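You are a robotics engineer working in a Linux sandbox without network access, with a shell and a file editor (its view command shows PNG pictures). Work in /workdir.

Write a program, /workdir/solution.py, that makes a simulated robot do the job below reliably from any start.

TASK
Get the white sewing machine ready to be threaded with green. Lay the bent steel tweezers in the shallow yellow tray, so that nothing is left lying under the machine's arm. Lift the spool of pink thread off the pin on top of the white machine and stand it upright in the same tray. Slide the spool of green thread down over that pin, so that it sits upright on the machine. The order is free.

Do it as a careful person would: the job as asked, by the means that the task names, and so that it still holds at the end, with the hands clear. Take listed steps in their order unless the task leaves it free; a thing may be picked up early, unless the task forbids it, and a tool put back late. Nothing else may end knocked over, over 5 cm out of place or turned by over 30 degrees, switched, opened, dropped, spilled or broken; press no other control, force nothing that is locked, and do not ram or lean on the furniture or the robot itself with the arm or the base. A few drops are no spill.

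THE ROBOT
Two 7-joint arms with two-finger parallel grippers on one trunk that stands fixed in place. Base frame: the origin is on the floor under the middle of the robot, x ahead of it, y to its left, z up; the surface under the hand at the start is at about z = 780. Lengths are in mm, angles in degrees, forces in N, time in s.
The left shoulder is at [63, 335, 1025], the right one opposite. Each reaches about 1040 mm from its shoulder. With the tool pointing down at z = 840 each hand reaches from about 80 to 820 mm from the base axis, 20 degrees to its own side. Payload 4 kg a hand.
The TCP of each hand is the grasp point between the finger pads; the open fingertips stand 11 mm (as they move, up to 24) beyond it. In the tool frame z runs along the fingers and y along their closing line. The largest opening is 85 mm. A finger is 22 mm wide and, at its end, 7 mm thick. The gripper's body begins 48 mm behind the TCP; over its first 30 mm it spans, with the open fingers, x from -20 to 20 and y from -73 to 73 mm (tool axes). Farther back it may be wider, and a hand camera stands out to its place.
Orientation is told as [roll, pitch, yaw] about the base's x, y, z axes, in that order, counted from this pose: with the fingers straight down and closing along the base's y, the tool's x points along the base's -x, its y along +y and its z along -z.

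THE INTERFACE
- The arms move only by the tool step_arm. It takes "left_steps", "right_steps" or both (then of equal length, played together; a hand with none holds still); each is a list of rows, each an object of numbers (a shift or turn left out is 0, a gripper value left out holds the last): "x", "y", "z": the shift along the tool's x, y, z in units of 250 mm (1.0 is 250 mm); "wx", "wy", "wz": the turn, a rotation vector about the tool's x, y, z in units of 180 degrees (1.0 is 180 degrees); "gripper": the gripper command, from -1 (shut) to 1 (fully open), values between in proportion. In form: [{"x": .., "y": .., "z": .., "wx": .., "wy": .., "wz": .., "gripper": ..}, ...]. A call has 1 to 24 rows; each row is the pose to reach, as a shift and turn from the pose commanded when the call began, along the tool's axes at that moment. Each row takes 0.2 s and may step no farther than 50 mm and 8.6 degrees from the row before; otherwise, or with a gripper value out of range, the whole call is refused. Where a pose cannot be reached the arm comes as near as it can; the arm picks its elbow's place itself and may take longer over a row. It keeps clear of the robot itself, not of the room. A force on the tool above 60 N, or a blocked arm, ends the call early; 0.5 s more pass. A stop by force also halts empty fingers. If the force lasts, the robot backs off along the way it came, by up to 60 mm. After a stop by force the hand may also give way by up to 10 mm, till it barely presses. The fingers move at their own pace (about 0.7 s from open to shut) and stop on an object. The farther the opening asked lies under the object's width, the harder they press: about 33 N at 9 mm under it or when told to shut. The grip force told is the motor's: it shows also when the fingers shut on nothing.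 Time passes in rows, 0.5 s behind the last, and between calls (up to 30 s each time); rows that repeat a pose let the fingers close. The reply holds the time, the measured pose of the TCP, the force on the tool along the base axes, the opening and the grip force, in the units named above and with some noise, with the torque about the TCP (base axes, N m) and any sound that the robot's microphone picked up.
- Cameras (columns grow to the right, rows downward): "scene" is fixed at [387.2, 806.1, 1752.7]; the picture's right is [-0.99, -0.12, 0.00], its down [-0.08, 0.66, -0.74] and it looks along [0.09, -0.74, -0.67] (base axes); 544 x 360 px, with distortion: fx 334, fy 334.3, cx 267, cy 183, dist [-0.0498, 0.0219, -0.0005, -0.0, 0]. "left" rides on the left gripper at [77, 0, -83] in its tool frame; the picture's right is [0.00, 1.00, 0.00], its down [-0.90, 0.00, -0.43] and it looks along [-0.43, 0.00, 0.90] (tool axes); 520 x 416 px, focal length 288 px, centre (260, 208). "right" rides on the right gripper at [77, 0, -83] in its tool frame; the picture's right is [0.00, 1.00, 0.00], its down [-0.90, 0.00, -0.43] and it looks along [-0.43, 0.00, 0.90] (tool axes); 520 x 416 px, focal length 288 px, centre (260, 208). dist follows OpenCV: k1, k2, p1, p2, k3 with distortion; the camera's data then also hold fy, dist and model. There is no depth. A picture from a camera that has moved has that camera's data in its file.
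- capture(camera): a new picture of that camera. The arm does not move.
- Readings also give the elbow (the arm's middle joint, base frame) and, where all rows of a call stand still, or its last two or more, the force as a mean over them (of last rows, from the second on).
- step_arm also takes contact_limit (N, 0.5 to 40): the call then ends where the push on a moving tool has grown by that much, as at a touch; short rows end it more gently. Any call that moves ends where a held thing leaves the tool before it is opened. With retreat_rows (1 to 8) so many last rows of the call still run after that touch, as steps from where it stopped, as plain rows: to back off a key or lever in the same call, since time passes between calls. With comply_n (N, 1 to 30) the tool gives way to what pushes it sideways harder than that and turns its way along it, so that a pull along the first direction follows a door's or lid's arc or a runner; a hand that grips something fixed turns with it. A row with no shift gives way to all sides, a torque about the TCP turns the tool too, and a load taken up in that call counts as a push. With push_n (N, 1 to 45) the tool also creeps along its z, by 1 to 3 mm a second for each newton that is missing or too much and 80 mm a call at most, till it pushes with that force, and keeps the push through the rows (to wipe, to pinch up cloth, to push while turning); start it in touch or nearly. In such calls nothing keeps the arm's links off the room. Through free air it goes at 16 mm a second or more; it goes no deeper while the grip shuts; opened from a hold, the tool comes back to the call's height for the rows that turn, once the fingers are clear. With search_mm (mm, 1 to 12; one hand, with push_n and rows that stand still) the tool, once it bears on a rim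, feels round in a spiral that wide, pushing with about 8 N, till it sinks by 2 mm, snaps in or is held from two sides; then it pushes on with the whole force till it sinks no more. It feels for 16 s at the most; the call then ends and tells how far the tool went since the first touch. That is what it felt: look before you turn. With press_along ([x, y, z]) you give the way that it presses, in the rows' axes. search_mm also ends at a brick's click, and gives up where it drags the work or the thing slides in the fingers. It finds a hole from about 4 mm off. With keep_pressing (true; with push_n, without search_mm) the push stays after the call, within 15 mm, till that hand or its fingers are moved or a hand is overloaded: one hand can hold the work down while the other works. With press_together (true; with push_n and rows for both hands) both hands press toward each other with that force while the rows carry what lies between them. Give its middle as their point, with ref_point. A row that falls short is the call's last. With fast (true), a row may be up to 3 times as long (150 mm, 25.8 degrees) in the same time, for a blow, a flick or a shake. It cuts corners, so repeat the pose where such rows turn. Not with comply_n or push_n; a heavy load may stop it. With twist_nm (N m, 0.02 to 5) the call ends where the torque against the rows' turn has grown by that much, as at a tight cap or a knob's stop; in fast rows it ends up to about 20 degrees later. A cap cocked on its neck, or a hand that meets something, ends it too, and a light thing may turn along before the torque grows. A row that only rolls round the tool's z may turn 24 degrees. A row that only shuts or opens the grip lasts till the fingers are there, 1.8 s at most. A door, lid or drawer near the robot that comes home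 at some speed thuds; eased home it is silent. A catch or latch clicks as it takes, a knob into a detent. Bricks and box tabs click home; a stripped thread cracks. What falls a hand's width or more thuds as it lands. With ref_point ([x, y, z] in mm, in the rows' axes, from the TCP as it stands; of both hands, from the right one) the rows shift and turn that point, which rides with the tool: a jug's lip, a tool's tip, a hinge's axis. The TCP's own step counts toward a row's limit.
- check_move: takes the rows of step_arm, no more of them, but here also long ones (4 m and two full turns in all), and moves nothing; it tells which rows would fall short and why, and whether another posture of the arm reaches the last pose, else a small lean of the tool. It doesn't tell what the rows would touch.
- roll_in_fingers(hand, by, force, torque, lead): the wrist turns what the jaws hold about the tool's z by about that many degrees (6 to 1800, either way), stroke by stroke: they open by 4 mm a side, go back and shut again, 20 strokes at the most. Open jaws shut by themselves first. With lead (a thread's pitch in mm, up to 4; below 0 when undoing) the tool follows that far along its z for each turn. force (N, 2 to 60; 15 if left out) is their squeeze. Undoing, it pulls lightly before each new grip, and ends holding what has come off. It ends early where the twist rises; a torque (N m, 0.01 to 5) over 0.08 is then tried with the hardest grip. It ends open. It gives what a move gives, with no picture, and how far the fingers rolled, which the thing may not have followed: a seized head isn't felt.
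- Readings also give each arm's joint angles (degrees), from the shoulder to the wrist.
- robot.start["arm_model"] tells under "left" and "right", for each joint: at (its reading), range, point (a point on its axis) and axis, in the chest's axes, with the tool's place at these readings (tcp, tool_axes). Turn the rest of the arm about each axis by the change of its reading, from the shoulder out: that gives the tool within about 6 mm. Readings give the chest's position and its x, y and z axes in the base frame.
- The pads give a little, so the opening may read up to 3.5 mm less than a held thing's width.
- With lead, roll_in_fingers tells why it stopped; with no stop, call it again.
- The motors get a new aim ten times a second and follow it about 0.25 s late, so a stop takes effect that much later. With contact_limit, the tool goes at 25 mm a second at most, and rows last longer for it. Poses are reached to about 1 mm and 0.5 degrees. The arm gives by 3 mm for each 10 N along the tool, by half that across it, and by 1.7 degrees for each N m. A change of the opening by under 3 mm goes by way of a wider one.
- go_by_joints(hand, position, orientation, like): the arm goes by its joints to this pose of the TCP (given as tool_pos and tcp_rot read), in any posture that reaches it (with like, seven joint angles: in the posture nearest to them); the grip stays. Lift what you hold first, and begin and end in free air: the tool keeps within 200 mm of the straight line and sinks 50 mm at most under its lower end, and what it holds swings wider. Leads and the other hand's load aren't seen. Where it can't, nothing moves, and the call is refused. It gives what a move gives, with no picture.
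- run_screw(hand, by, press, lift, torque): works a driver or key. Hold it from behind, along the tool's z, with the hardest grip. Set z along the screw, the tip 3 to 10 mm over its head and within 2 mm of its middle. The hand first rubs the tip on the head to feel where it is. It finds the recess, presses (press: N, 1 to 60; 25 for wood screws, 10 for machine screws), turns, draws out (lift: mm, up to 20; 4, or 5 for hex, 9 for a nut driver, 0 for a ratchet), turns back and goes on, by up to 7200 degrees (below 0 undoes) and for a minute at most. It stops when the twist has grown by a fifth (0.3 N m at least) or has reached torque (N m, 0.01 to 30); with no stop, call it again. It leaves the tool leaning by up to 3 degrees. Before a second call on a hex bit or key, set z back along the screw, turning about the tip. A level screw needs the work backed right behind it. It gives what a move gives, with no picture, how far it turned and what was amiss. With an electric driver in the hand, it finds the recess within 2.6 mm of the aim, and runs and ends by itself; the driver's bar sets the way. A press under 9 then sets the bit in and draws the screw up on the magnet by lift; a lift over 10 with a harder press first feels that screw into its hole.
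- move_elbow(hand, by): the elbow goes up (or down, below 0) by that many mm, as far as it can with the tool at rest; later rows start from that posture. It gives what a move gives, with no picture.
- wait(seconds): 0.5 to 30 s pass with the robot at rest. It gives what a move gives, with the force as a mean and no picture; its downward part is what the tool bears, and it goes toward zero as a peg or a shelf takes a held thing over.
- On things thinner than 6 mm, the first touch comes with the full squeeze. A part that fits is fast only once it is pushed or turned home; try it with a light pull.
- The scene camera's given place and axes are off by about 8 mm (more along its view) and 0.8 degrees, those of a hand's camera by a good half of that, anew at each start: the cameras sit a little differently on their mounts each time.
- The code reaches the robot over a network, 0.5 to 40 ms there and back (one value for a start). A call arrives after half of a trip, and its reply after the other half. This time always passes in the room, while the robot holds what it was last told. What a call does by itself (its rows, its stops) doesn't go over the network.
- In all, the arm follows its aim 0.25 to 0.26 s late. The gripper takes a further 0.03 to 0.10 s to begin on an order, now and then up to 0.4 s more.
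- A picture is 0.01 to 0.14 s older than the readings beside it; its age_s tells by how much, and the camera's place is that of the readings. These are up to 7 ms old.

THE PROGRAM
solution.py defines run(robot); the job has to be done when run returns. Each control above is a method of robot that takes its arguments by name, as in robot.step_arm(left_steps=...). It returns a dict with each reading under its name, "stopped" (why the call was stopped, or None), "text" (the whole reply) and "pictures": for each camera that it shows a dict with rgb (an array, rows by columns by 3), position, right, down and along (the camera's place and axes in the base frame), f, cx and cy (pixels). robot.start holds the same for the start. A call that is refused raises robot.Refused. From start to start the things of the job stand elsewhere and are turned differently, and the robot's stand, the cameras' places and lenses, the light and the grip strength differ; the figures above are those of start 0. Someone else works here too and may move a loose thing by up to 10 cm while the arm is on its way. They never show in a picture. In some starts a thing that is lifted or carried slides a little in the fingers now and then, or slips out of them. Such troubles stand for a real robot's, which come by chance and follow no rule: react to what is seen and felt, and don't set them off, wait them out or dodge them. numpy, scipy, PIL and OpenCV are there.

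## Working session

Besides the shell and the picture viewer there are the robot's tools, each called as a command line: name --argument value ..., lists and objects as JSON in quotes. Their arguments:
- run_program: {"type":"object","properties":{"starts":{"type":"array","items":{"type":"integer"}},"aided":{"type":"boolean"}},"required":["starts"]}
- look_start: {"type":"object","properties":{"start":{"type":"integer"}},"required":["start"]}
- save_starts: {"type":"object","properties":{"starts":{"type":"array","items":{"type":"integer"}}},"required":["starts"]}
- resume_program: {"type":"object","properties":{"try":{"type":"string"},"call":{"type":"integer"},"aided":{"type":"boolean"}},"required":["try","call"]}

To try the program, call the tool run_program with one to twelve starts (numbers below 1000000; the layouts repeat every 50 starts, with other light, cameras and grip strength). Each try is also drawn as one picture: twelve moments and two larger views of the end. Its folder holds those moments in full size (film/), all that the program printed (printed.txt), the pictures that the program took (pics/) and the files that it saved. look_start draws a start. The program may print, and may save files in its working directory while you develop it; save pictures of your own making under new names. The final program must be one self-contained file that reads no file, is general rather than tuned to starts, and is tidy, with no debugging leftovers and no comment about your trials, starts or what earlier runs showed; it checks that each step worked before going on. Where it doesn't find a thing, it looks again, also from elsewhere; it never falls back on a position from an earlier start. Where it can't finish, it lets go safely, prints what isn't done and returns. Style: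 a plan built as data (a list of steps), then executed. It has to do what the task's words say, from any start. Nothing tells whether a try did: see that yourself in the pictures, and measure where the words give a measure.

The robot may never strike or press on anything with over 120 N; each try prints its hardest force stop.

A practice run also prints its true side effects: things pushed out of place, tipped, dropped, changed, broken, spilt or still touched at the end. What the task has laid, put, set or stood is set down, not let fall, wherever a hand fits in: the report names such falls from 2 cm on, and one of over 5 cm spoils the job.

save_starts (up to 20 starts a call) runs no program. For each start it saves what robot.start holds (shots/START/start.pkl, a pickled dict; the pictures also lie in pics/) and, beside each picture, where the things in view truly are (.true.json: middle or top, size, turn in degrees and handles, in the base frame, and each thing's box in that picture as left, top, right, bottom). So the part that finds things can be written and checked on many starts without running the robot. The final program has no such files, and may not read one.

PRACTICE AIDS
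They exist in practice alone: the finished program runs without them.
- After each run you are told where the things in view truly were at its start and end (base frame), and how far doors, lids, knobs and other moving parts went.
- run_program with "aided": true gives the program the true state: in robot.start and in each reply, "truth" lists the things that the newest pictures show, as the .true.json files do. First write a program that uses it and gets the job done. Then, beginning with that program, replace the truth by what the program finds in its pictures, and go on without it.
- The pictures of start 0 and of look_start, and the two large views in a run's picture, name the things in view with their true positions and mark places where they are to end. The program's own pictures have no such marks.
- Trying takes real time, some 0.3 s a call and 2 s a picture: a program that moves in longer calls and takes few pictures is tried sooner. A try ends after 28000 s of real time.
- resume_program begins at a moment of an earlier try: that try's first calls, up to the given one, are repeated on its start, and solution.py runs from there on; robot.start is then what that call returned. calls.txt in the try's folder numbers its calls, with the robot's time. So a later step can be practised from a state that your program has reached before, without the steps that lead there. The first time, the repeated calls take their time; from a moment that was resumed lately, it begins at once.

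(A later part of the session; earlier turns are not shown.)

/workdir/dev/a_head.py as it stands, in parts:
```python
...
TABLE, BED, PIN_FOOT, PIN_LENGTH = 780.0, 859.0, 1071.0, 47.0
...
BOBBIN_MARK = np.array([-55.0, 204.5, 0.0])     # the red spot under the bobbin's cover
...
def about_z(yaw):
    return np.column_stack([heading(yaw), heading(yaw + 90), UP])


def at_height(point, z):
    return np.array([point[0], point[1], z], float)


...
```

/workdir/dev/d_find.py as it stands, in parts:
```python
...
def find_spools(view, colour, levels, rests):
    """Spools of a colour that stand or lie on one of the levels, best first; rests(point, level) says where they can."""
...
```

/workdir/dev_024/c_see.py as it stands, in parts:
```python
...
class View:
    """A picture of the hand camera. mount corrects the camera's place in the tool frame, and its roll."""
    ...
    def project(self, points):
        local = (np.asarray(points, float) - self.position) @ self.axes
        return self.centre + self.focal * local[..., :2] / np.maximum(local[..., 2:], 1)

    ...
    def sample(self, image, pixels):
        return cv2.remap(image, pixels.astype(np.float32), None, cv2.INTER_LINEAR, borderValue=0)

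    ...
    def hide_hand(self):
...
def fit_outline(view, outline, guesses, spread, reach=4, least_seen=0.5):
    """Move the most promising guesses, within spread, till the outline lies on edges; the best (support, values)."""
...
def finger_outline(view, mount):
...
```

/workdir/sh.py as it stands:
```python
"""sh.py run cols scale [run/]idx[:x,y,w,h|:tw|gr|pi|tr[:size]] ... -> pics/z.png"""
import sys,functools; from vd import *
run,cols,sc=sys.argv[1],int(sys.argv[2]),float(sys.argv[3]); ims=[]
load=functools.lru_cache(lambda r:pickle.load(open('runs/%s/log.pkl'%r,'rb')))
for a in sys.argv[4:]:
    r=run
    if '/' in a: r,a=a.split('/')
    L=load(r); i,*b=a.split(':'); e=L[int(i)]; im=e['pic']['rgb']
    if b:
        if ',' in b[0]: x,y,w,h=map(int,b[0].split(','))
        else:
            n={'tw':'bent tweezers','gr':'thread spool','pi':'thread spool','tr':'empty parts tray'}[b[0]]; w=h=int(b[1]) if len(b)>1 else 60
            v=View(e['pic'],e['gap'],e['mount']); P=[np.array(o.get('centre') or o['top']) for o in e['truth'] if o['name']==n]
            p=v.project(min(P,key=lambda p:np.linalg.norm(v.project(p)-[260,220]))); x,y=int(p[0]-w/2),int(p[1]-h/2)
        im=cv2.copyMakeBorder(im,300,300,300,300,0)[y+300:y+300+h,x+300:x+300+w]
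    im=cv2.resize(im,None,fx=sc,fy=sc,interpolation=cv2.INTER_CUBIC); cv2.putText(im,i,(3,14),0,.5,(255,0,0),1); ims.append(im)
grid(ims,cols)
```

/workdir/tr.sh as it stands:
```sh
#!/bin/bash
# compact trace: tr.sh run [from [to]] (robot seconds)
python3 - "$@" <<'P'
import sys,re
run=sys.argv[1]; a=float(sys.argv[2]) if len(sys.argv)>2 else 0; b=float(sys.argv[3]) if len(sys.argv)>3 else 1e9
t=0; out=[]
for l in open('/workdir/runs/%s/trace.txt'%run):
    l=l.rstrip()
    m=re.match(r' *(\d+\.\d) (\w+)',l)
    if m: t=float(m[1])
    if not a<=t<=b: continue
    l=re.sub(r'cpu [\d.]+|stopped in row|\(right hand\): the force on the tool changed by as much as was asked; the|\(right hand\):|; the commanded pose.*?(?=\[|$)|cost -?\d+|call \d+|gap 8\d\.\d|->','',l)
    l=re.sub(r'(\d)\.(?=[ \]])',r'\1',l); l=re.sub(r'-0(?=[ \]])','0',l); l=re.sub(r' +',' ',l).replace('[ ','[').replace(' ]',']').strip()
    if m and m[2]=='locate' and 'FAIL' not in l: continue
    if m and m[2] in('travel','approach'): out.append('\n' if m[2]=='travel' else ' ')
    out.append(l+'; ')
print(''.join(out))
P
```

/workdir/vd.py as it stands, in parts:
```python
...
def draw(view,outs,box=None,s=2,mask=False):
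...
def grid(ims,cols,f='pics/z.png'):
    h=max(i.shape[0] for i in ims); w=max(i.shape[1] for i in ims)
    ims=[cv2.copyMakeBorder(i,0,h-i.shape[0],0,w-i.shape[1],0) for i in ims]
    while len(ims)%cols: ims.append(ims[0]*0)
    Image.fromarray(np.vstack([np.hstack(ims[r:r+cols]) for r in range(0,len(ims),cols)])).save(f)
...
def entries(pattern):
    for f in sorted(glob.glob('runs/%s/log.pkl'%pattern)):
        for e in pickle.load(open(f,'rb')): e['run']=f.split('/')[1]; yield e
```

run_program --starts '[12,19,13,22,23,24,25,26,28,29]' --aided true

```text
start 12: the program ran to its end; ended at 315 s after 129 calls; force stops 0; side effects: none; picture: runs/031_start12/film.png
truly, at the start (base frame, mm): bent tweezers middle [818.0, -26.0, 865.0], turned 62.0 degrees; empty parts tray top [520.0, 230.0, 782.0], turned -90.0 degrees; thread spool middle [852.0, -155.0, 1093.0], turned 96.0 degrees; thread spool middle [520.0, -137.0, 801.0], turned 127.0 degrees; front machine spool pin top [852.0, -155.0, 1071.0], turned -90.0 degrees
truly, at the end (base frame, mm): bent tweezers middle [525.0, 234.0, 787.0], turned 57.0 degrees; empty parts tray top [520.0, 230.0, 782.0], turned -90.0 degrees; thread spool middle [531.0, 194.0, 804.0], turned 108.0 degrees; thread spool middle [851.0, -155.0, 1093.0], turned 64.0 degrees; front machine spool pin top [852.0, -155.0, 1071.0], turned -90.0 degrees
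truly, parts that move: front machine stitch dial turns from 0 (shut) to 180 (open) degrees: 0 at the start, 0 to 0 on the way, 0 at the end; front machine bobbin winder slides from 0 (shut) to 10 (open) mm: 0 at the start, 0 to 0 on the way, 0 at the end; front machine stitch length dial turns from 0 (shut) to 120 (open) degrees: 40 at the start, 40 to 40 on the way, 40 at the end; front machine tension dial turns from 0 (shut) to 200 (open) degrees: 80 at the start, 80 to 80 on the way, 80 at the end; front machine handwheel turns from 0 (shut) to 360 (open) degrees: -0 at the start, -0 to -0 on the way, -0 at the end; front machine reverse lever slides from 0 (shut) to 13 (open) mm: -0 at the start, -0 to -0 on the way, -0 at the end; tweezers leg turns from 0 (shut) to 3 (open) degrees: -0 at the start, -0 to 3.1 on the way, -0 at the end; rear machine stitch dial turns from 0 (shut) to 180 (open) degrees: 0 at the start, 0 to 0 on the way, 0 at the end
Trying to slide the green spool over the pin: the fingers lost the green spool.
The job is done.

start 19: the program ran to its end; ended at 317 s after 129 calls; force stops 0; side effects: none; picture: runs/031_start19/film.png
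truly, at the start (base frame, mm): bent tweezers middle [768.0, -26.0, 865.0], turned 62.0 degrees; empty parts tray top [470.0, 230.0, 782.0], turned -90.0 degrees; thread spool middle [802.0, -155.0, 1093.0], turned 96.0 degrees; thread spool middle [397.0, -105.0, 801.0], turned -46.0 degrees; front machine spool pin top [802.0, -155.0, 1071.0], turned -90.0 degrees; front machine stitch dial middle [696.0, -158.0, 1010.0], turned to 0.0 degrees (shut 0.0, open 180.0)
truly, at the end (base frame, mm): bent tweezers middle [474.0, 233.0, 787.0], turned 57.0 degrees; empty parts tray top [471.0, 230.0, 782.0], turned -90.0 degrees; thread spool middle [802.0, -155.0, 1093.0], turned -108.0 degrees; front machine spool pin top [802.0, -155.0, 1071.0], turned -90.0 degrees; front machine stitch dial middle [696.0, -158.0, 1010.0], turned to 0.0 degrees (shut 0.0, open 180.0); front machine bobbin winder middle [756.0, -128.0, 1076.0], slid to 0.0 (shut 0.0, open 10.0)
truly, parts that move: front machine stitch dial turns from 0 (shut) to 180 (open) degrees: 0 at the start, 0 to 0 on the way, 0 at the end; front machine bobbin winder slides from 0 (shut) to 10 (open) mm: 0 at the start, 0 to 0 on the way, 0 at the end; front machine stitch length dial turns from 0 (shut) to 120 (open) degrees: 40 at the start, 40 to 40 on the way, 40 at the end; front machine tension dial turns from 0 (shut) to 200 (open) degrees: 80 at the start, 80 to 80 on the way, 80 at the end; front machine handwheel turns from 0 (shut) to 360 (open) degrees: -0 at the start, -0 to -0 on the way, -0 at the end; front machine reverse lever slides from 0 (shut) to 13 (open) mm: -0 at the start, -0 to -0 on the way, -0 at the end; tweezers leg turns from 0 (shut) to 3 (open) degrees: -0 at the start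, -0 to 3.1 on the way, -0 at the end; rear machine stitch dial turns from 0 (shut) to 180 (open) degrees: 0 at the start, 0 to 0 on the way, 0 at the end
Trying to slide the green spool over the pin: the fingers missed the green spool.
The job is done.

start 13: the program ran to its end; ended at 291 s after 116 calls; force stops 0; side effects: none; picture: runs/031_start13/film.png
truly, at the start (base frame, mm): bent tweezers middle [968.0, -25.0, 865.0], turned 62.0 degrees; empty parts tray top [670.0, 230.0, 782.0], turned -90.0 degrees; thread spool middle [1002.0, -155.0, 1093.0], turned 96.0 degrees; thread spool middle [655.0, -27.0, 801.0], turned -92.0 degrees; front machine spool pin top [1002.0, -155.0, 1071.0], turned -90.0 degrees
truly, at the end (base frame, mm): bent tweezers middle [672.0, 233.0, 787.0], turned 57.0 degrees; empty parts tray top [671.0, 231.0, 782.0], turned -90.0 degrees; thread spool middle [683.0, 197.0, 804.0], turned 90.0 degrees; thread spool middle [1001.0, -156.0, 1093.0], turned -122.0 degrees; front machine spool pin top [1002.0, -155.0, 1071.0], turned -90.0 degrees
truly, parts that move: front machine stitch dial turns from 0 (shut) to 180 (open) degrees: 0 at the start, 0 to 0 on the way, 0 at the end; front machine bobbin winder slides from 0 (shut) to 10 (open) mm: 0 at the start, 0 to 0 on the way, 0 at the end; front machine tension dial turns from 0 (shut) to 200 (open) degrees: 80 at the start, 80 to 80 on the way, 80 at the end; front machine stitch length dial turns from 0 (shut) to 120 (open) degrees: 40 at the start, 40 to 40 on the way, 40 at the end; front machine handwheel turns from 0 (shut) to 360 (open) degrees: -0 at the start, -0 to -0 on the way, 0 at the end; front machine reverse lever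 slides from 0 (shut) to 13 (open) mm: -0 at the start, -0 to -0 on the way, -0 at the end; front machine needle bar slides from 0 (shut) to 32 (open) mm: 0 at the start, 0 to 0 on the way, 0 at the end; tweezers leg turns from 0 (shut) to 3 (open) degrees: -0 at the start, -0 to 3.1 on the way, -0 at the end
The job is done.

start 22: the program ran to its end; ended at 518 s after 198 calls; force stops 0; side effects: none; picture: runs/031_start22/film.png
truly, at the start (base frame, mm): bent tweezers middle [668.0, -126.0, 865.0], turned 62.0 degrees; empty parts tray top [370.0, 130.0, 782.0], turned -90.0 degrees; thread spool middle [702.0, -255.0, 1093.0], turned 96.0 degrees; thread spool middle [236.0, 136.0, 801.0], turned 78.0 degrees; front machine spool pin top [702.0, -255.0, 1071.0], turned -90.0 degrees; front machine tension dial middle [658.0, -112.0, 1073.0], turned to 80.0 degrees (shut 0.0, open 200.0); front machine bobbin winder middle [656.0, -228.0, 1076.0], slid to 0.0 (shut 0.0, open 10.0); front machine stitch dial middle [596.0, -258.0, 1010.0], turned to 0.0 degrees (shut 0.0, open 180.0); front machine stitch length dial middle [596.0, -258.0, 944.0], turned to 40.0 degrees (shut 0.0, open 120.0)
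truly, at the end (base frame, mm): bent tweezers middle [380.0, 137.0, 787.0], turned 117.0 degrees; empty parts tray top [373.0, 133.0, 782.0], turned -96.0 degrees; thread spool middle [390.0, 173.0, 804.0], turned 164.0 degrees; thread spool middle [703.0, -256.0, 1093.0], turned -56.0 degrees; front machine spool pin top [702.0, -255.0, 1071.0], turned -90.0 degrees; front machine tension dial middle [658.0, -112.0, 1073.0], turned to 80.0 degrees (shut 0.0, open 200.0); front machine bobbin winder middle [656.0, -228.0, 1076.0], slid to 0.0 (shut 0.0, open 10.0); front machine stitch dial middle [596.0, -258.0, 1010.0], turned to 0.0 degrees (shut 0.0, open 180.0); front machine stitch length dial middle [596.0, -258.0, 944.0], turned to 40.0 degrees (shut 0.0, open 120.0); front machine handwheel middle [666.0, -328.0, 1000.0], turned to -0.0 degrees (shut 0.0, open 360.0)
truly, parts that move: front machine tension dial turns from 0 (shut) to 200 (open) degrees: 80 at the start, 80 to 80 on the way, 80 at the end; front machine bobbin winder slides from 0 (shut) to 10 (open) mm: 0 at the start, 0 to 0 on the way, 0 at the end; front machine stitch dial turns from 0 (shut) to 180 (open) degrees: 0 at the start, 0 to 0 on the way, 0 at the end; front machine stitch length dial turns from 0 (shut) to 120 (open) degrees: 40 at the start, 40 to 40 on the way, 40 at the end; front machine handwheel turns from 0 (shut) to 360 (open) degrees: -0 at the start, -0 to -0 on the way, -0 at the end; front machine reverse lever slides from 0 (shut) to 13 (open) mm: -0 at the start, -0 to -0 on the way, -0 at the end; tweezers leg turns from 0 (shut) to 3 (open) degrees: -0 at the start, -0 to 3.1 on the way, -0 at the end; front machine bobbin cover slides from 0 (shut) to 32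 (open) mm: 0 at the start, 0 to 0 on the way, 0 at the end
Trying to lay the tweezers in the tray: the fingers lost the tweezers.
Trying to slide the green spool over the pin: the fingers lost the green spool.
Trying to slide the green spool over the pin: the green spool has to be laid down and taken anew.
Trying to slide the green spool over the pin: the fingers lost the green spool.
The job is done.

start 23: the program ran to its end; ended at 290 s after 117 calls; force stops 0; side effects: none; picture: runs/031_start23/film.png
truly, at the start (base frame, mm): bent tweezers middle [768.0, -126.0, 865.0], turned 62.0 degrees; empty parts tray top [470.0, 130.0, 782.0], turned -90.0 degrees; thread spool middle [802.0, -255.0, 1093.0], turned 96.0 degrees; thread spool middle [322.0, -43.0, 801.0], turned -169.0 degrees; front machine spool pin top [802.0, -255.0, 1071.0], turned -90.0 degrees; front machine stitch dial middle [696.0, -258.0, 1010.0], turned to 0.0 degrees (shut 0.0, open 180.0)
truly, at the end (base frame, mm): bent tweezers middle [474.0, 132.0, 787.0], turned 54.0 degrees; empty parts tray top [470.0, 130.0, 782.0], turned -90.0 degrees; thread spool middle [453.0, 163.0, 804.0], turned 143.0 degrees; thread spool middle [802.0, -256.0, 1093.0], turned 81.0 degrees; front machine spool pin top [802.0, -255.0, 1071.0], turned -90.0 degrees; front machine tension dial middle [758.0, -112.0, 1073.0], turned to 80.0 degrees (shut 0.0, open 200.0); front machine stitch dial middle [696.0, -258.0, 1010.0], turned to 0.0 degrees (shut 0.0, open 180.0); front machine bobbin winder middle [756.0, -228.0, 1076.0], slid to 0.0 (shut 0.0, open 10.0)
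truly, parts that move: front machine stitch dial turns from 0 (shut) to 180 (open) degrees: 0 at the start, 0 to 0 on the way, 0 at the end; front machine tension dial turns from 0 (shut) to 200 (open) degrees: 80 at the start, 80 to 80 on the way, 80 at the end; front machine bobbin winder slides from 0 (shut) to 10 (open) mm: 0 at the start, 0 to 0 on the way, 0 at the end; front machine stitch length dial turns from 0 (shut) to 120 (open) degrees: 40 at the start, 40 to 40 on the way, 40 at the end; front machine reverse lever slides from 0 (shut) to 13 (open) mm: -0 at the start, -0 to -0 on the way, -0 at the end; front machine handwheel turns from 0 (shut) to 360 (open) degrees: -0 at the start, -0 to -0 on the way, -0 at the end; tweezers leg turns from 0 (shut) to 3 (open) degrees: -0 at the start, -0 to 3.1 on the way, -0 at the end; front machine presser foot slides from 0 (shut) to 9 (open) mm: -0 at the start, -0 to -0 on the way, -0 at the end
The job is done.

start 24: the program ran to its end; ended at 273 s after 110 calls; force stops 0; side effects: none; picture: runs/031_start24/film.png
truly, at the start (base frame, mm): bent tweezers middle [818.0, -76.0, 865.0], turned 62.0 degrees; empty parts tray top [520.0, 180.0, 782.0], turned -90.0 degrees; thread spool middle [852.0, -205.0, 1093.0], turned 96.0 degrees; thread spool middle [508.0, -114.0, 801.0], turned -84.0 degrees; front machine spool pin top [852.0, -205.0, 1071.0], turned -90.0 degrees
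truly, at the end (base frame, mm): bent tweezers middle [524.0, 183.0, 787.0], turned 57.0 degrees; empty parts tray top [520.0, 180.0, 782.0], turned -90.0 degrees; thread spool middle [535.0, 147.0, 804.0], turned 127.0 degrees; thread spool middle [852.0, -206.0, 1093.0], turned -144.0 degrees; front machine spool pin top [852.0, -205.0, 1071.0], turned -90.0 degrees
truly, parts that move: front machine stitch dial turns from 0 (shut) to 180 (open) degrees: 0 at the start, 0 to 0 on the way, 0 at the end; front machine bobbin winder slides from 0 (shut) to 10 (open) mm: 0 at the start, 0 to 0 on the way, 0 at the end; front machine stitch length dial turns from 0 (shut) to 120 (open) degrees: 40 at the start, 40 to 40 on the way, 40 at the end; front machine tension dial turns from 0 (shut) to 200 (open) degrees: 80 at the start, 80 to 80 on the way, 80 at the end; front machine handwheel turns from 0 (shut) to 360 (open) degrees: -0 at the start, -0 to -0 on the way, -0 at the end; front machine reverse lever slides from 0 (shut) to 13 (open) mm: -0 at the start, -0 to -0 on the way, -0 at the end; tweezers leg turns from 0 (shut) to 3 (open) degrees: -0 at the start, -0 to 3.1 on the way, -0 at the end; rear machine stitch dial turns from 0 (shut) to 180 (open) degrees: 0 at the start, 0 to 0 on the way, 0 at the end
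The job is done.

start 25: the program ran to its end; ended at 309 s after 128 calls; force stops 0; side effects: none; picture: runs/031_start25/film.png
truly, at the start (base frame, mm): bent tweezers middle [718.0, -76.0, 865.0], turned 62.0 degrees; empty parts tray top [420.0, 180.0, 782.0], turned -90.0 degrees; thread spool middle [752.0, -205.0, 1093.0], turned 96.0 degrees; thread spool middle [371.0, -136.0, 801.0], turned 52.0 degrees; front machine spool pin top [752.0, -205.0, 1071.0], turned -90.0 degrees; front machine stitch dial middle [646.0, -208.0, 1010.0], turned to 0.0 degrees (shut 0.0, open 180.0); front machine bobbin winder middle [706.0, -178.0, 1076.0], slid to 0.0 (shut 0.0, open 10.0); front machine tension dial middle [708.0, -62.0, 1073.0], turned to 80.0 degrees (shut 0.0, open 200.0); front machine stitch length dial middle [646.0, -208.0, 944.0], turned to 40.0 degrees (shut 0.0, open 120.0)
truly, at the end (base frame, mm): bent tweezers middle [424.0, 179.0, 787.0], turned 57.0 degrees; empty parts tray top [420.0, 180.0, 782.0], turned -90.0 degrees; thread spool middle [407.0, 213.0, 804.0], turned 177.0 degrees; thread spool middle [751.0, -206.0, 1093.0], turned -26.0 degrees; front machine spool pin top [752.0, -205.0, 1071.0], turned -90.0 degrees; front machine bobbin winder middle [706.0, -178.0, 1076.0], slid to 0.0 (shut 0.0, open 10.0); front machine stitch dial middle [646.0, -208.0, 1010.0], turned to 0.0 degrees (shut 0.0, open 180.0); front machine tension dial middle [708.0, -62.0, 1073.0], turned to 80.0 degrees (shut 0.0, open 200.0); front machine stitch length dial middle [646.0, -208.0, 944.0], turned to 40.0 degrees (shut 0.0, open 120.0)
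truly, parts that move: front machine stitch dial turns from 0 (shut) to 180 (open) degrees: 0 at the start, 0 to 0 on the way, 0 at the end; front machine bobbin winder slides from 0 (shut) to 10 (open) mm: 0 at the start, 0 to 0 on the way, 0 at the end; front machine tension dial turns from 0 (shut) to 200 (open) degrees: 80 at the start, 80 to 80 on the way, 80 at the end; front machine stitch length dial turns from 0 (shut) to 120 (open) degrees: 40 at the start, 40 to 40 on the way, 40 at the end; front machine handwheel turns from 0 (shut) to 360 (open) degrees: -0 at the start, -0 to -0 on the way, 0 at the end; front machine reverse lever slides from 0 (shut) to 13 (open) mm: -0 at the start, -0 to -0 on the way, -0 at the end; tweezers leg turns from 0 (shut) to 3 (open) degrees: -0 at the start, -0 to 3.1 on the way, -0 at the end; front machine presser foot slides from 0 (shut) to 9 (open) mm: -0 at the start, -0 to -0 on the way, -0 at the end
Trying to slide the green spool over the pin: the fingers missed the green spool.
The job is done.

start 26: the program ran to its end; ended at 306 s after 122 calls; force stops 0; side effects: none; picture: runs/031_start26/film.png
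truly, at the start (base frame, mm): bent tweezers middle [668.0, -226.0, 865.0], turned 62.0 degrees; empty parts tray top [370.0, 30.0, 782.0], turned -90.0 degrees; thread spool middle [702.0, -355.0, 1093.0], turned 96.0 degrees; thread spool middle [220.0, -121.0, 801.0], turned 159.0 degrees; front machine spool pin top [702.0, -355.0, 1071.0], turned -90.0 degrees; denim swatch middle [523.0, 256.0, 781.0]; cotton swatch middle [533.0, 396.0, 780.0]; front machine stitch dial middle [596.0, -358.0, 1010.0], turned to 0.0 degrees (shut 0.0, open 180.0); marking chalk middle [521.0, 539.0, 783.0], turned -20.0 degrees; front machine tension dial middle [658.0, -212.0, 1073.0], turned to 80.0 degrees (shut 0.0, open 200.0); front machine bobbin winder middle [656.0, -328.0, 1076.0], slid to 0.0 (shut 0.0, open 10.0); calico swatch middle [524.0, 117.0, 780.0]
truly, at the end (base frame, mm): bent tweezers middle [359.0, 31.0, 787.0], turned 120.0 degrees; empty parts tray top [370.0, 31.0, 782.0], turned -90.0 degrees; thread spool middle [375.0, 61.0, 804.0], turned 170.0 degrees; thread spool middle [702.0, -356.0, 1093.0], turned 46.0 degrees; front machine spool pin top [702.0, -355.0, 1071.0], turned -90.0 degrees; front machine tension dial middle [658.0, -212.0, 1073.0], turned to 80.0 degrees (shut 0.0, open 200.0); front machine bobbin winder middle [656.0, -328.0, 1076.0], slid to 0.0 (shut 0.0, open 10.0); front machine stitch dial middle [596.0, -358.0, 1010.0], turned to 0.0 degrees (shut 0.0, open 180.0)
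truly, parts that move: front machine stitch dial turns from 0 (shut) to 180 (open) degrees: 0 at the start, 0 to 0 on the way, 0 at the end; front machine tension dial turns from 0 (shut) to 200 (open) degrees: 80 at the start, 80 to 80 on the way, 80 at the end; front machine bobbin winder slides from 0 (shut) to 10 (open) mm: 0 at the start, 0 to 0 on the way, 0 at the end; front machine stitch length dial turns from 0 (shut) to 120 (open) degrees: 40 at the start, 40 to 40 on the way, 40 at the end; front machine reverse lever slides from 0 (shut) to 13 (open) mm: -0 at the start, -0 to -0 on the way, -0 at the end; tweezers leg turns from 0 (shut) to 3 (open) degrees: -0 at the start, -0 to 3.1 on the way, -0 at the end; front machine bobbin cover slides from 0 (shut) to 32 (open) mm: 0 at the start, 0 to 0 on the way, 0 at the end; front machine presser foot slides from 0 (shut) to 9 (open) mm: -0 at the start, -0 to -0 on the way, -0 at the end
The job is done.

start 28: the program ran to its end; ended at 496 s after 209 calls; force stops 0; side effects: none; picture: runs/031_start28/film.png
truly, at the start (base frame, mm): bent tweezers middle [818.0, -76.0, 865.0], turned 62.0 degrees; empty parts tray top [520.0, 180.0, 782.0], turned -90.0 degrees; thread spool middle [852.0, -205.0, 1093.0], turned 96.0 degrees; thread spool middle [433.0, -218.0, 801.0], turned 150.0 degrees; front machine spool pin top [852.0, -205.0, 1071.0], turned -90.0 degrees
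truly, at the end (base frame, mm): bent tweezers middle [518.0, 176.0, 783.0], turned 52.0 degrees; empty parts tray top [520.0, 179.0, 782.0], turned -93.0 degrees; thread spool middle [509.0, 213.0, 804.0], turned 37.0 degrees; thread spool middle [852.0, -204.0, 1093.0], turned 152.0 degrees; front machine spool pin top [852.0, -205.0, 1071.0], turned -90.0 degrees
truly, parts that move: front machine stitch dial turns from 0 (shut) to 180 (open) degrees: 0 at the start, 0 to 0 on the way, 0 at the end; front machine bobbin winder slides from 0 (shut) to 10 (open) mm: 0 at the start, 0 to 0 on the way, 0 at the end; front machine stitch length dial turns from 0 (shut) to 120 (open) degrees: 40 at the start, 40 to 40 on the way, 40 at the end; front machine tension dial turns from 0 (shut) to 200 (open) degrees: 80 at the start, 80 to 80 on the way, 80 at the end; front machine handwheel turns from 0 (shut) to 360 (open) degrees: -0 at the start, -0 to -0 on the way, 0 at the end; front machine reverse lever slides from 0 (shut) to 13 (open) mm: -0 at the start, -0 to -0 on the way, -0 at the end; tweezers leg turns from 0 (shut) to 3 (open) degrees: -0 at the start, -0 to 3.1 on the way, -0 at the end; rear machine stitch dial turns from 0 (shut) to 180 (open) degrees: 0 at the start, 0 to 0 on the way, 0 at the end
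Trying to lay the tweezers in the tray: the fingers lost the tweezers.
Trying to stand the pink spool in the tray: the fingers lost the pink spool.
Trying to slide the green spool over the pin: the fingers lost the green spool.
The job is done.

start 29: the program ran to its end; ended at 160 s after 72 calls; force stops 0; side effects: none; picture: runs/031_start29/film.png
truly, at the start (base frame, mm): bent tweezers middle [668.0, -125.0, 865.0], turned 62.0 degrees; empty parts tray top [370.0, 130.0, 782.0], turned -90.0 degrees; thread spool middle [702.0, -255.0, 1093.0], turned 96.0 degrees; thread spool middle [259.0, -213.0, 801.0], turned -16.0 degrees; front machine spool pin top [702.0, -255.0, 1071.0], turned -90.0 degrees; denim swatch middle [523.0, 356.0, 781.0]; front machine stitch dial middle [596.0, -258.0, 1010.0], turned to 0.0 degrees (shut 0.0, open 180.0); calico swatch middle [524.0, 217.0, 780.0]; empty parts tray middle [370.0, 130.0, 789.0], turned -90.0 degrees; front machine bobbin winder middle [656.0, -228.0, 1076.0], slid to 0.0 (shut 0.0, open 10.0); cotton swatch middle [533.0, 497.0, 780.0]; front machine tension dial middle [658.0, -112.0, 1073.0], turned to 80.0 degrees (shut 0.0, open 200.0); front machine stitch length dial middle [596.0, -258.0, 944.0], turned to 40.0 degrees (shut 0.0, open 120.0); lint brush middle [630.0, 221.0, 784.0], turned -78.0 degrees
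truly, at the end (base frame, mm): bent tweezers middle [668.0, -125.0, 865.0], turned 62.0 degrees; empty parts tray top [370.0, 130.0, 782.0], turned -90.0 degrees; thread spool middle [702.0, -255.0, 1093.0], turned 96.0 degrees; thread spool middle [259.0, -213.0, 801.0], turned -16.0 degrees; front machine spool pin top [702.0, -255.0, 1071.0], turned -90.0 degrees; front machine tension dial middle [658.0, -112.0, 1073.0], turned to 80.0 degrees (shut 0.0, open 200.0); front machine bobbin winder middle [656.0, -228.0, 1076.0], slid to 0.0 (shut 0.0, open 10.0); front machine stitch dial middle [596.0, -258.0, 1010.0], turned to 0.0 degrees (shut 0.0, open 180.0); front machine stitch length dial middle [596.0, -258.0, 944.0], turned to 40.0 degrees (shut 0.0, open 120.0); front machine handwheel middle [666.0, -327.0, 1000.0], turned to -0.0 degrees (shut 0.0, open 360.0)
truly, parts that move: front machine stitch dial turns from 0 (shut) to 180 (open) degrees: 0 at the start, 0 to 0 on the way, 0 at the end; front machine bobbin winder slides from 0 (shut) to 10 (open) mm: 0 at the start, 0 to 0 on the way, 0 at the end; front machine tension dial turns from 0 (shut) to 200 (open) degrees: 80 at the start, 80 to 80 on the way, 80 at the end; front machine stitch length dial turns from 0 (shut) to 120 (open) degrees: 40 at the start, 40 to 40 on the way, 40 at the end; front machine handwheel turns from 0 (shut) to 360 (open) degrees: -0 at the start, -0 to -0 on the way, -0 at the end; front machine reverse lever slides from 0 (shut) to 13 (open) mm: -0 at the start, -0 to -0 on the way, -0 at the end; tweezers leg turns from 0 (shut) to 3 (open) degrees: -0 at the start, -0 to -0 on the way, -0 at the end; front machine needle bar slides from 0 (shut) to 32 (open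) mm: 0 at the start, 0 to 0 on the way, 0 at the end
Trying to find the machine, the tray and the spools: the machine does not show clearly from close by.
Trying to find the machine, the tray and the spools: the machine does not show clearly from close by.
Trying to find the machine, the tray and the spools: the machine does not show clearly from close by.
Trying to find the machine, the tray and the spools: the machine does not show clearly from close by.
Trying to find the machine, the tray and the spools: the machine does not show clearly from close by.
Not done: lay the tweezers in the tray; stand the pink spool in the tray; slide the green spool over the pin.
```

```bash
cd /workdir; ./tr.sh 031_start29 0 60; python3 sh.py 031_start29 2 1 0 1 2 3
```

```text
5.3 travel [300 620 1250] yaw -9 dip 59; 
16.0 travel [385 -150 1300] yaw 0 dip 22; pic 0; 
27.2 travel [505 -276 1130] yaw 42 dip 24; pic 1; 
32.5 travel [504 -288 1110] yaw 45 dip 17; pic 2; 
37.4 travel [496 -276 1116] yaw 40 dip 19; pic 3; 
46.2 travel [385 -150 1300] yaw 0 dip 22; pic 4; 
55.7 travel [505 -276 1130] yaw 42 dip 24; pic 5; 
```

View /workdir/pics/z.png

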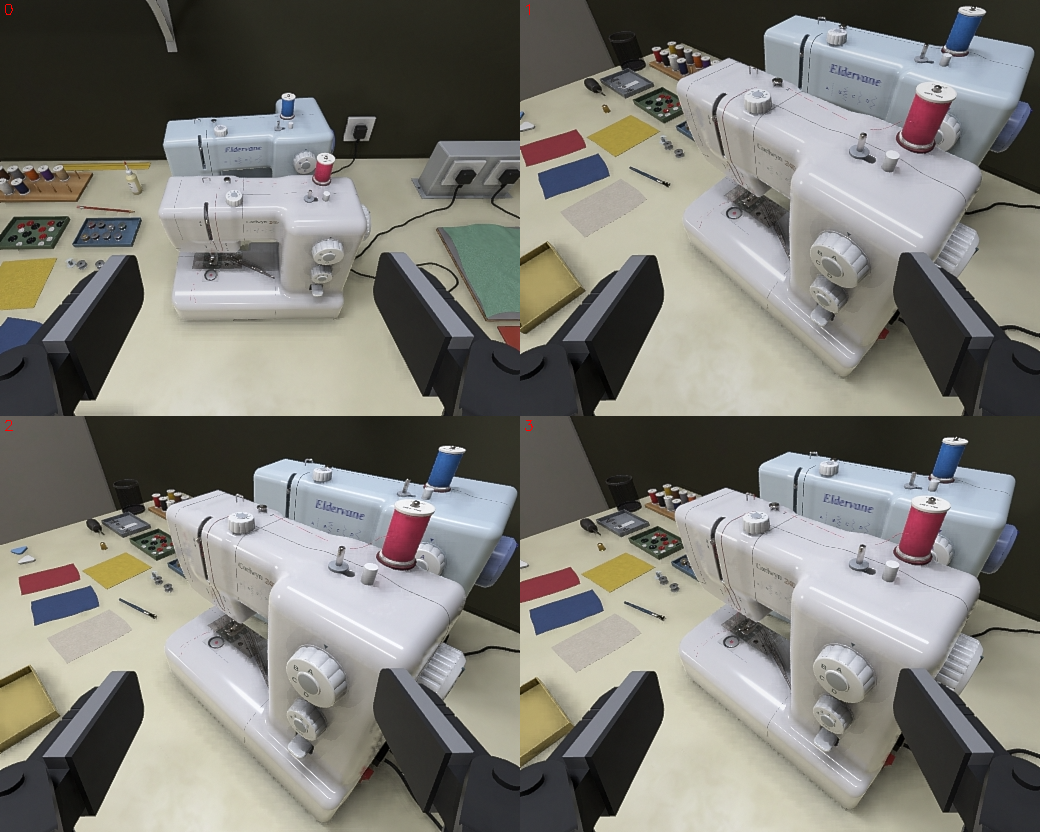

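```bash
cd /workdir && cat > tv11.py <<'P'
from vd import *
import sys
for e in entries(sys.argv[1]):
    if e['things'] or e['tag'] not in sys.argv[2:]: continue
    v=View(e['pic'],e['gap'],e['mount']); v.hide_hand()
    sp=find_spools(v,'pink',[PIN_FOOT],lambda p,l:np.linalg.norm(p[:2])<1250)
    T=[o['top'] for o in e['truth'] if 'pin' in o['name']]
    out=[e['run'],e['tag'],np.round(e['mount'],1),[(np.round(s.middle-T[0]),s.upright) for s in sp] if T else sp]
    if sp:
        pin=sp[0].middle
        yaws, sizes = np.arange(-45, 45, 0.3), np.arange(0.94, 1.06, 0.005)
        points = at_height(pin, BED) + np.array([[about_z(yaw) @ BOBBIN_MARK * size for yaw in yaws] for size in sizes])
        red, green, _ = cv2.GaussianBlur(v.rgb, (0, 0), 0.8).transpose(2, 0, 1)
        redness = v.sample(v.clear * (red - green) / (red + green + 40), v.project(points))
        spots = (cv2.GaussianBlur(redness, (0, 0), 1.5) - cv2.GaussianBlur(redness, (0, 0), 6)).max(axis=0)
        k=spots.argmax(); out+=['spot %.3f yaw %.1f other %.3f'%(spots[k],yaws[k],spots[np.abs(yaws-yaws[k])>4].max())]
    print(*out)
P
python3 tv11.py '031_start29' 0 1 2 3 4 5 6 7; python3 tv11.py '0[23][1247]_start*' 1
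```

```text
031_start29 0 [0. 0. 0. 0.] [(array([12., -3., 21.]), np.True_)] spot 0.049 yaw 3.0 other 0.016
031_start29 1 [0. 0. 0. 0.] []
031_start29 2 [0. 0. 0. 0.] []
031_start29 3 [0. 0. 0. 0.] []
031_start29 4 [0. 0. 0. 0.] [(array([12., -3., 21.]), np.True_)] spot 0.052 yaw 3.0 other 0.019
031_start29 5 [0. 0. 0. 0.] []
031_start29 6 [0. 0. 0. 0.] [(array([49., 18., 14.]), np.False_)] spot 0.077 yaw 13.8 other 0.021
031_start29 7 [0. 0. 0. 0.] []
021_start3 1 [ 3.3 -1.2 -1.7  0.9] [(array([ 4.,  1., 21.]), np.True_)] spot 0.075 yaw -0.0 other 0.014
022_start13 1 [6.  0.8 2.9 0.3] [(array([-7.,  2., 21.]), np.True_)] spot 0.065 yaw -0.3 other 0.035
022_start4 1 [ 0.2  1.1 -1.7 -0.6] [(array([ 4., -0., 21.]), np.True_)] spot 0.091 yaw 0.6 other 0.041
022_start8 1 [ 1.   0.6 -8.6 -0. ] [(array([ 2.,  1., 21.]), np.True_)] spot 0.063 yaw 0.3 other 0.013
022_start9 1 [ 3.  -4.6 -4.6 -0.1] [(array([ 2., -1., 21.]), np.True_)] spot 0.079 yaw 0.6 other 0.015
024_start0 1 [ 1.3 -3.  -5.1 -0.1] [(array([ 3., -0., 21.]), np.True_)] spot 0.082 yaw 0.9 other 0.009
024_start1 1 [ 0.1  0.2 -0.   0.4] [(array([ 1.,  1., 21.]), np.True_)] spot 0.086 yaw 0.9 other 0.015
024_start2 1 [ 4.2  1.5 -3.7  0.3] [(array([ 4., -0., 21.]), np.True_)] spot 0.071 yaw 0.3 other 0.020
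024_start5 1 [-5.2 -1.8  3.2 -0.4] [(array([ 1., -1., 21.]), np.True_)] spot 0.079 yaw 0.6 other 0.018
024_start6 1 [-0.5 -3.8 -3.1  0.1] [(array([-0., -1., 21.]), np.True_)] spot 0.084 yaw 0.3 other 0.018
024_start7 1 [ 0.1 -1.6 -4.3 -0.1] [(array([ 6., -3., 21.]), np.True_)] spot 0.114 yaw 1.2 other 0.026
027_start10 1 [-1.3 -5.   5.4 -0. ] [(array([-4.,  1., 21.]), np.True_)] spot 0.086 yaw 0.3 other 0.016
027_start11 1 [-1.5 -3.9  5.   0.1] [(array([ 4., -0., 21.]), np.True_)] spot 0.075 yaw 0.6 other 0.021
027_start14 1 [ 3.1 -1.1  0.9 -0.3] [(array([-0.,  0., 21.]), np.True_)] spot 0.081 yaw 0.6 other 0.012
027_start15 1 [ 0.3 -1.6 -1.9 -0.1] [(array([ 7., -0., 22.]), np.True_)] spot 0.087 yaw 0.6 other 0.012
027_start16 1 [5.7 4.7 5.4 0.2] [(array([ 6., -3., 22.]), np.True_)] spot 0.085 yaw 2.1 other 0.009
027_start17 1 [ 0.6  1.9 -0.4 -0.1] [(array([ 5.,  0., 21.]), np.True_)] spot 0.076 yaw 0.9 other 0.013
027_start18 1 [1.9 3.5 4.2 0.4] [(array([ 2.,  0., 21.]), np.True_)] spot 0.082 yaw 0.3 other 0.012
027_start20 1 [-3.7 -4.   0.3  0.2] [(array([ 2., -0., 21.]), np.True_)] spot 0.083 yaw 0.3 other 0.032
027_start21 1 [ 1.  -3.3  4.2  0.1] [(array([ 2., -1., 21.]), np.True_)] spot 0.079 yaw 0.6 other 0.037
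027_start22 1 [-1.2  0.7 -1.5 -0.3] [(array([ 5.,  1., 21.]), np.True_)] spot 0.082 yaw 0.3 other 0.012
031_start12 1 [ 1.7  4.2 -1.6 -0.2] [(array([ 4.,  0., 21.]), np.True_)] spot 0.089 yaw 0.6 other 0.015
031_start13 1 [6.  0.8 2.9 0.3] [(array([-6.,  2., 21.]), np.True_)] spot 0.065 yaw -0.0 other 0.028
031_start19 1 [-2.8  0.5 -1.1  0.1] [(array([ 1.,  0., 21.]), np.True_)] spot 0.090 yaw 0.6 other 0.035
031_start22 1 [-1.2  0.7 -1.5 -0.3] [(array([ 5.,  1., 21.]), np.True_)] spot 0.088 yaw 0.3 other 0.009
031_start23 1 [-1.5 -1.4 -6.1  0.2] [(array([-0.,  0., 21.]), np.True_)] spot 0.095 yaw 0.6 other 0.014
031_start24 1 [-0.7 -2.6 -4.4  0.4] [(array([ 2., -2., 21.]), np.True_)] spot 0.065 yaw -0.0 other 0.016
031_start25 1 [ 4.7  2.3  4.2 -0.1] [(array([-3.,  0., 21.]), np.True_)] spot 0.069 yaw 0.6 other 0.011
031_start26 1 [-0.1  2.4  0.8  0.3] [(array([-1.,  0., 21.]), np.True_)] spot 0.071 yaw 0.6 other 0.011
031_start28 1 [-5.4  3.6  3.2  0.2] [(array([ 2., -1., 21.]), np.True_)] spot 0.083 yaw 0.6 other 0.014
031_start29 1 [0. 0. 0. 0.] []
```

```bash
cd /workdir && cat > tv12.py <<'P'
from vd import *
import sys
ims=[]
for e in entries(sys.argv[1]):
    if e['tag'] not in sys.argv[2:]: continue
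    print(e['run'],{k:(np.round(x,3) if k!='model' else x) for k,x in e['pic'].items() if k!='rgb'})
    v=View(e['pic'],e['gap'],np.zeros(4)); print(' cam in tool',(np.array(e['pic']['position'])-e['pose'][0])@e['pose'][1], np.round(e['pose'][1].T@v.given_axes,3).T.ravel())
    guesses = [(x, y, z, 0) for x in range(-9, 10, 3) for y in range(-10, 11, 2) for z in (-5, 0, 5)]
    share, mount = fit_outline(v, lambda values: finger_outline(v, values), guesses, [5, 5, 5, 0.5]); print(share,mount)
    guesses = [(x, y, z, 0) for x in range(-18, 19, 3) for y in range(-16, 17, 2) for z in range(-16,17,4)]
    share2, mount2 = fit_outline(v, lambda values: finger_outline(v, values), guesses, [5, 5, 5, 0.5]); print(share2,mount2)
    ims.append(draw(v,[finger_outline(v,mount2)],(0,200,520,216),2))
grid(ims,1)
P
python3 tv12.py '031_start2[89]' 1
```

```text
031_start28 {'position': array([ 584.3, -211. , 1234.5]), 'right': array([ 0.45, -0.89,  0.01]), 'down': array([-0.68, -0.35, -0.64]), 'along': array([ 0.57,  0.29, -0.77]), 'f': np.float64(287.5), 'cx': np.float64(260.0), 'cy': np.float64(208.0), 'age_s': np.float64(0.103)}
 cam in tool [ 77.03   0.51 -83.08] [ 0.    1.   -0.   -0.9   0.   -0.43 -0.43  0.    0.9 ]
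0.8448797141674442 [-5.33  3.6   3.19  0.19]
0.8448797141674442 [-5.33  3.6   3.19  0.19]
031_start29 {'position': array([ 472.4, -306.8, 1234.3]), 'right': array([ 0.67, -0.74, -0.  ]), 'down': array([-0.57, -0.51, -0.64]), 'along': array([ 0.48,  0.43, -0.77]), 'f': np.float64(287.5), 'cx': np.float64(260.0), 'cy': np.float64(208.0), 'age_s': np.float64(0.049)}
 cam in tool [ 77.25   0.91 -83.64] [ 0.    1.    0.   -0.9   0.   -0.43 -0.43 -0.    0.9 ]
0.40674437175355066 [-7.37  2.74  6.31  0.49]
0.881841967709679 [-10.77   0.79  10.42   0.6 ]
```

View /workdir/pics/z.png

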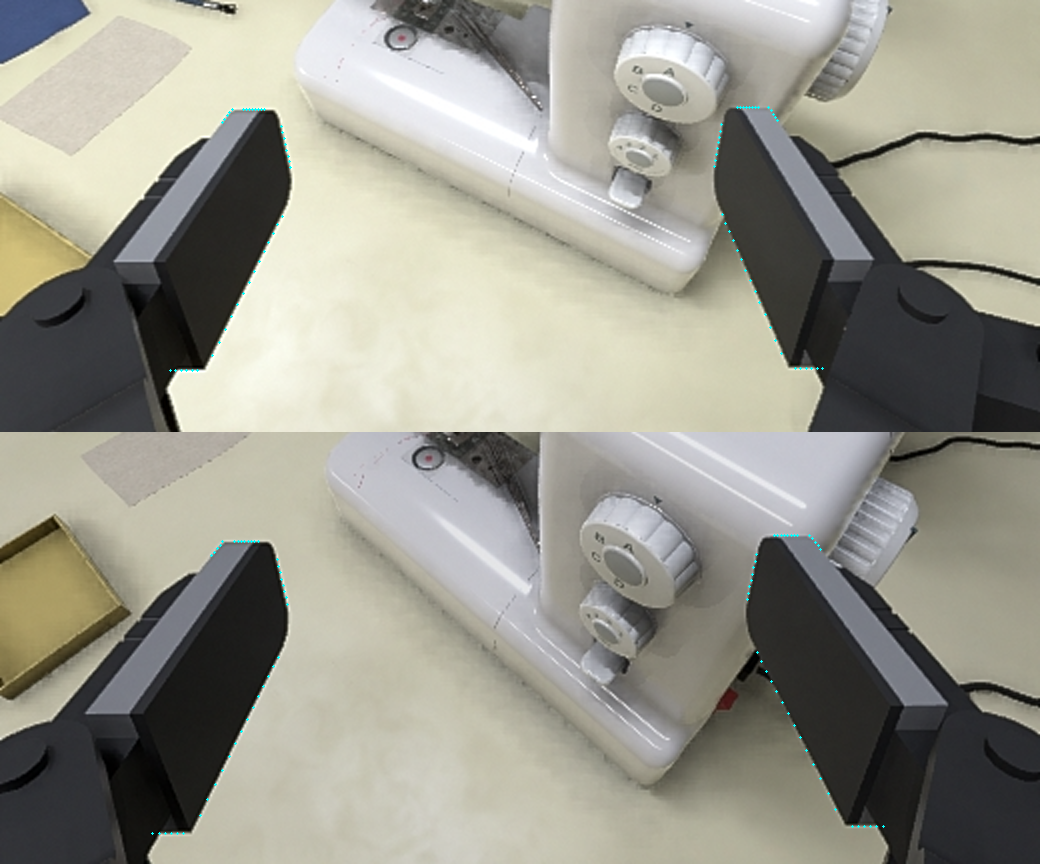

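save_starts --starts '[50,51,52,53,54,55,56,57,58,59,60,61,62,63,64,65,66,67,68,69]'

```text
shots/50: start.pkl, pics/000_scene.true.json, pics/000_right.true.json, pics/000_left.true.json
shots/51: start.pkl, pics/000_scene.true.json, pics/000_right.true.json, pics/000_left.true.json
shots/52: start.pkl, pics/000_scene.true.json, pics/000_right.true.json, pics/000_left.true.json
shots/53: start.pkl, pics/000_scene.true.json, pics/000_right.true.json, pics/000_left.true.json
shots/54: start.pkl, pics/000_scene.true.json, pics/000_right.true.json, pics/000_left.true.json
shots/55: start.pkl, pics/000_scene.true.json, pics/000_right.true.json, pics/000_left.true.json
shots/56: start.pkl, pics/000_scene.true.json, pics/000_right.true.json, pics/000_left.true.json
shots/57: start.pkl, pics/000_scene.true.json, pics/000_right.true.json, pics/000_left.true.json
shots/58: start.pkl, pics/000_scene.true.json, pics/000_right.true.json, pics/000_left.true.json
shots/59: start.pkl, pics/000_scene.true.json, pics/000_right.true.json, pics/000_left.true.json
shots/60: start.pkl, pics/000_scene.true.json, pics/000_right.true.json, pics/000_left.true.json
shots/61: start.pkl, pics/000_scene.true.json, pics/000_right.true.json, pics/000_left.true.json
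shots/62: start.pkl, pics/000_scene.true.json, pics/000_right.true.json, pics/000_left.true.json
shots/63: start.pkl, pics/000_scene.true.json, pics/000_right.true.json, pics/000_left.true.json
shots/64: start.pkl, pics/000_scene.true.json, pics/000_right.true.json, pics/000_left.true.json
shots/65: start.pkl, pics/000_scene.true.json, pics/000_right.true.json, pics/000_left.true.json
shots/66: start.pkl, pics/000_scene.true.json, pics/000_right.true.json, pics/000_left.true.json
shots/67: start.pkl, pics/000_scene.true.json, pics/000_right.true.json, pics/000_left.true.json
shots/68: start.pkl, pics/000_scene.true.json, pics/000_right.true.json, pics/000_left.true.json
shots/69: start.pkl, pics/000_scene.true.json, pics/000_right.true.json, pics/000_left.true.json
```

save_starts --starts '[70,71,72,73,74,75,76,77,78,79,100,101,102,103,104,105,106,107,108,109]'

```text
shots/70: start.pkl, pics/000_scene.true.json, pics/000_right.true.json, pics/000_left.true.json
shots/71: start.pkl, pics/000_scene.true.json, pics/000_right.true.json, pics/000_left.true.json
shots/72: start.pkl, pics/000_scene.true.json, pics/000_right.true.json, pics/000_left.true.json
shots/73: start.pkl, pics/000_scene.true.json, pics/000_right.true.json, pics/000_left.true.json
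shots/74: start.pkl, pics/000_scene.true.json, pics/000_right.true.json, pics/000_left.true.json
shots/75: start.pkl, pics/000_scene.true.json, pics/000_right.true.json, pics/000_left.true.json
shots/76: start.pkl, pics/000_scene.true.json, pics/000_right.true.json, pics/000_left.true.json
shots/77: start.pkl, pics/000_scene.true.json, pics/000_right.true.json, pics/000_left.true.json
shots/78: start.pkl, pics/000_scene.true.json, pics/000_right.true.json, pics/000_left.true.json
shots/79: start.pkl, pics/000_scene.true.json, pics/000_right.true.json, pics/000_left.true.json
shots/100: start.pkl, pics/000_scene.true.json, pics/000_right.true.json, pics/000_left.true.json
shots/101: start.pkl, pics/000_scene.true.json, pics/000_right.true.json, pics/000_left.true.json
shots/102: start.pkl, pics/000_scene.true.json, pics/000_right.true.json, pics/000_left.true.json
shots/103: start.pkl, pics/000_scene.true.json, pics/000_right.true.json, pics/000_left.true.json
shots/104: start.pkl, pics/000_scene.true.json, pics/000_right.true.json, pics/000_left.true.json
shots/105: start.pkl, pics/000_scene.true.json, pics/000_right.true.json, pics/000_left.true.json
shots/106: start.pkl, pics/000_scene.true.json, pics/000_right.true.json, pics/000_left.true.json
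shots/107: start.pkl, pics/000_scene.true.json, pics/000_right.true.json, pics/000_left.true.json
shots/108: start.pkl, pics/000_scene.true.json, pics/000_right.true.json, pics/000_left.true.json
shots/109: start.pkl, pics/000_scene.true.json, pics/000_right.true.json, pics/000_left.true.json
```

save_starts --starts '[110,111,112,113,114,115,116,117,118,119,120,121,122,123,124,125,126,127,128,129]'

```text
shots/110: start.pkl, pics/000_scene.true.json, pics/000_right.true.json, pics/000_left.true.json
shots/111: start.pkl, pics/000_scene.true.json, pics/000_right.true.json, pics/000_left.true.json
shots/112: start.pkl, pics/000_scene.true.json, pics/000_right.true.json, pics/000_left.true.json
shots/113: start.pkl, pics/000_scene.true.json, pics/000_right.true.json, pics/000_left.true.json
shots/114: start.pkl, pics/000_scene.true.json, pics/000_right.true.json, pics/000_left.true.json
shots/115: start.pkl, pics/000_scene.true.json, pics/000_right.true.json, pics/000_left.true.json
shots/116: start.pkl, pics/000_scene.true.json, pics/000_right.true.json, pics/000_left.true.json
shots/117: start.pkl, pics/000_scene.true.json, pics/000_right.true.json, pics/000_left.true.json
shots/118: start.pkl, pics/000_scene.true.json, pics/000_right.true.json, pics/000_left.true.json
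shots/119: start.pkl, pics/000_scene.true.json, pics/000_right.true.json, pics/000_left.true.json
shots/120: start.pkl, pics/000_scene.true.json, pics/000_right.true.json, pics/000_left.true.json
shots/121: start.pkl, pics/000_scene.true.json, pics/000_right.true.json, pics/000_left.true.json
shots/122: start.pkl, pics/000_scene.true.json, pics/000_right.true.json, pics/000_left.true.json
shots/123: start.pkl, pics/000_scene.true.json, pics/000_right.true.json, pics/000_left.true.json
shots/124: start.pkl, pics/000_scene.true.json, pics/000_right.true.json, pics/000_left.true.json
shots/125: start.pkl, pics/000_scene.true.json, pics/000_right.true.json, pics/000_left.true.json
shots/126: start.pkl, pics/000_scene.true.json, pics/000_right.true.json, pics/000_left.true.json
shots/127: start.pkl, pics/000_scene.true.json, pics/000_right.true.json, pics/000_left.true.json
shots/128: start.pkl, pics/000_scene.true.json, pics/000_right.true.json, pics/000_left.true.json
shots/129: start.pkl, pics/000_scene.true.json, pics/000_right.true.json, pics/000_left.true.json
```

save_starts --starts '[150,151,152,153,154,155,156,157,158,159,160,161,162,163,164,165,166,167,168,169]'

```text
shots/150: start.pkl, pics/000_scene.true.json, pics/000_right.true.json, pics/000_left.true.json
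shots/151: start.pkl, pics/000_scene.true.json, pics/000_right.true.json, pics/000_left.true.json
shots/152: start.pkl, pics/000_scene.true.json, pics/000_right.true.json, pics/000_left.true.json
shots/153: start.pkl, pics/000_scene.true.json, pics/000_right.true.json, pics/000_left.true.json
shots/154: start.pkl, pics/000_scene.true.json, pics/000_right.true.json, pics/000_left.true.json
shots/155: start.pkl, pics/000_scene.true.json, pics/000_right.true.json, pics/000_left.true.json
shots/156: start.pkl, pics/000_scene.true.json, pics/000_right.true.json, pics/000_left.true.json
shots/157: start.pkl, pics/000_scene.true.json, pics/000_right.true.json, pics/000_left.true.json
shots/158: start.pkl, pics/000_scene.true.json, pics/000_right.true.json, pics/000_left.true.json
shots/159: start.pkl, pics/000_scene.true.json, pics/000_right.true.json, pics/000_left.true.json
shots/160: start.pkl, pics/000_scene.true.json, pics/000_right.true.json, pics/000_left.true.json
shots/161: start.pkl, pics/000_scene.true.json, pics/000_right.true.json, pics/000_left.true.json
shots/162: start.pkl, pics/000_scene.true.json, pics/000_right.true.json, pics/000_left.true.json
shots/163: start.pkl, pics/000_scene.true.json, pics/000_right.true.json, pics/000_left.true.json
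shots/164: start.pkl, pics/000_scene.true.json, pics/000_right.true.json, pics/000_left.true.json
shots/165: start.pkl, pics/000_scene.true.json, pics/000_right.true.json, pics/000_left.true.json
shots/166: start.pkl, pics/000_scene.true.json, pics/000_right.true.json, pics/000_left.true.json
shots/167: start.pkl, pics/000_scene.true.json, pics/000_right.true.json, pics/000_left.true.json
shots/168: start.pkl, pics/000_scene.true.json, pics/000_right.true.json, pics/000_left.true.json
shots/169: start.pkl, pics/000_scene.true.json, pics/000_right.true.json, pics/000_left.true.json
```

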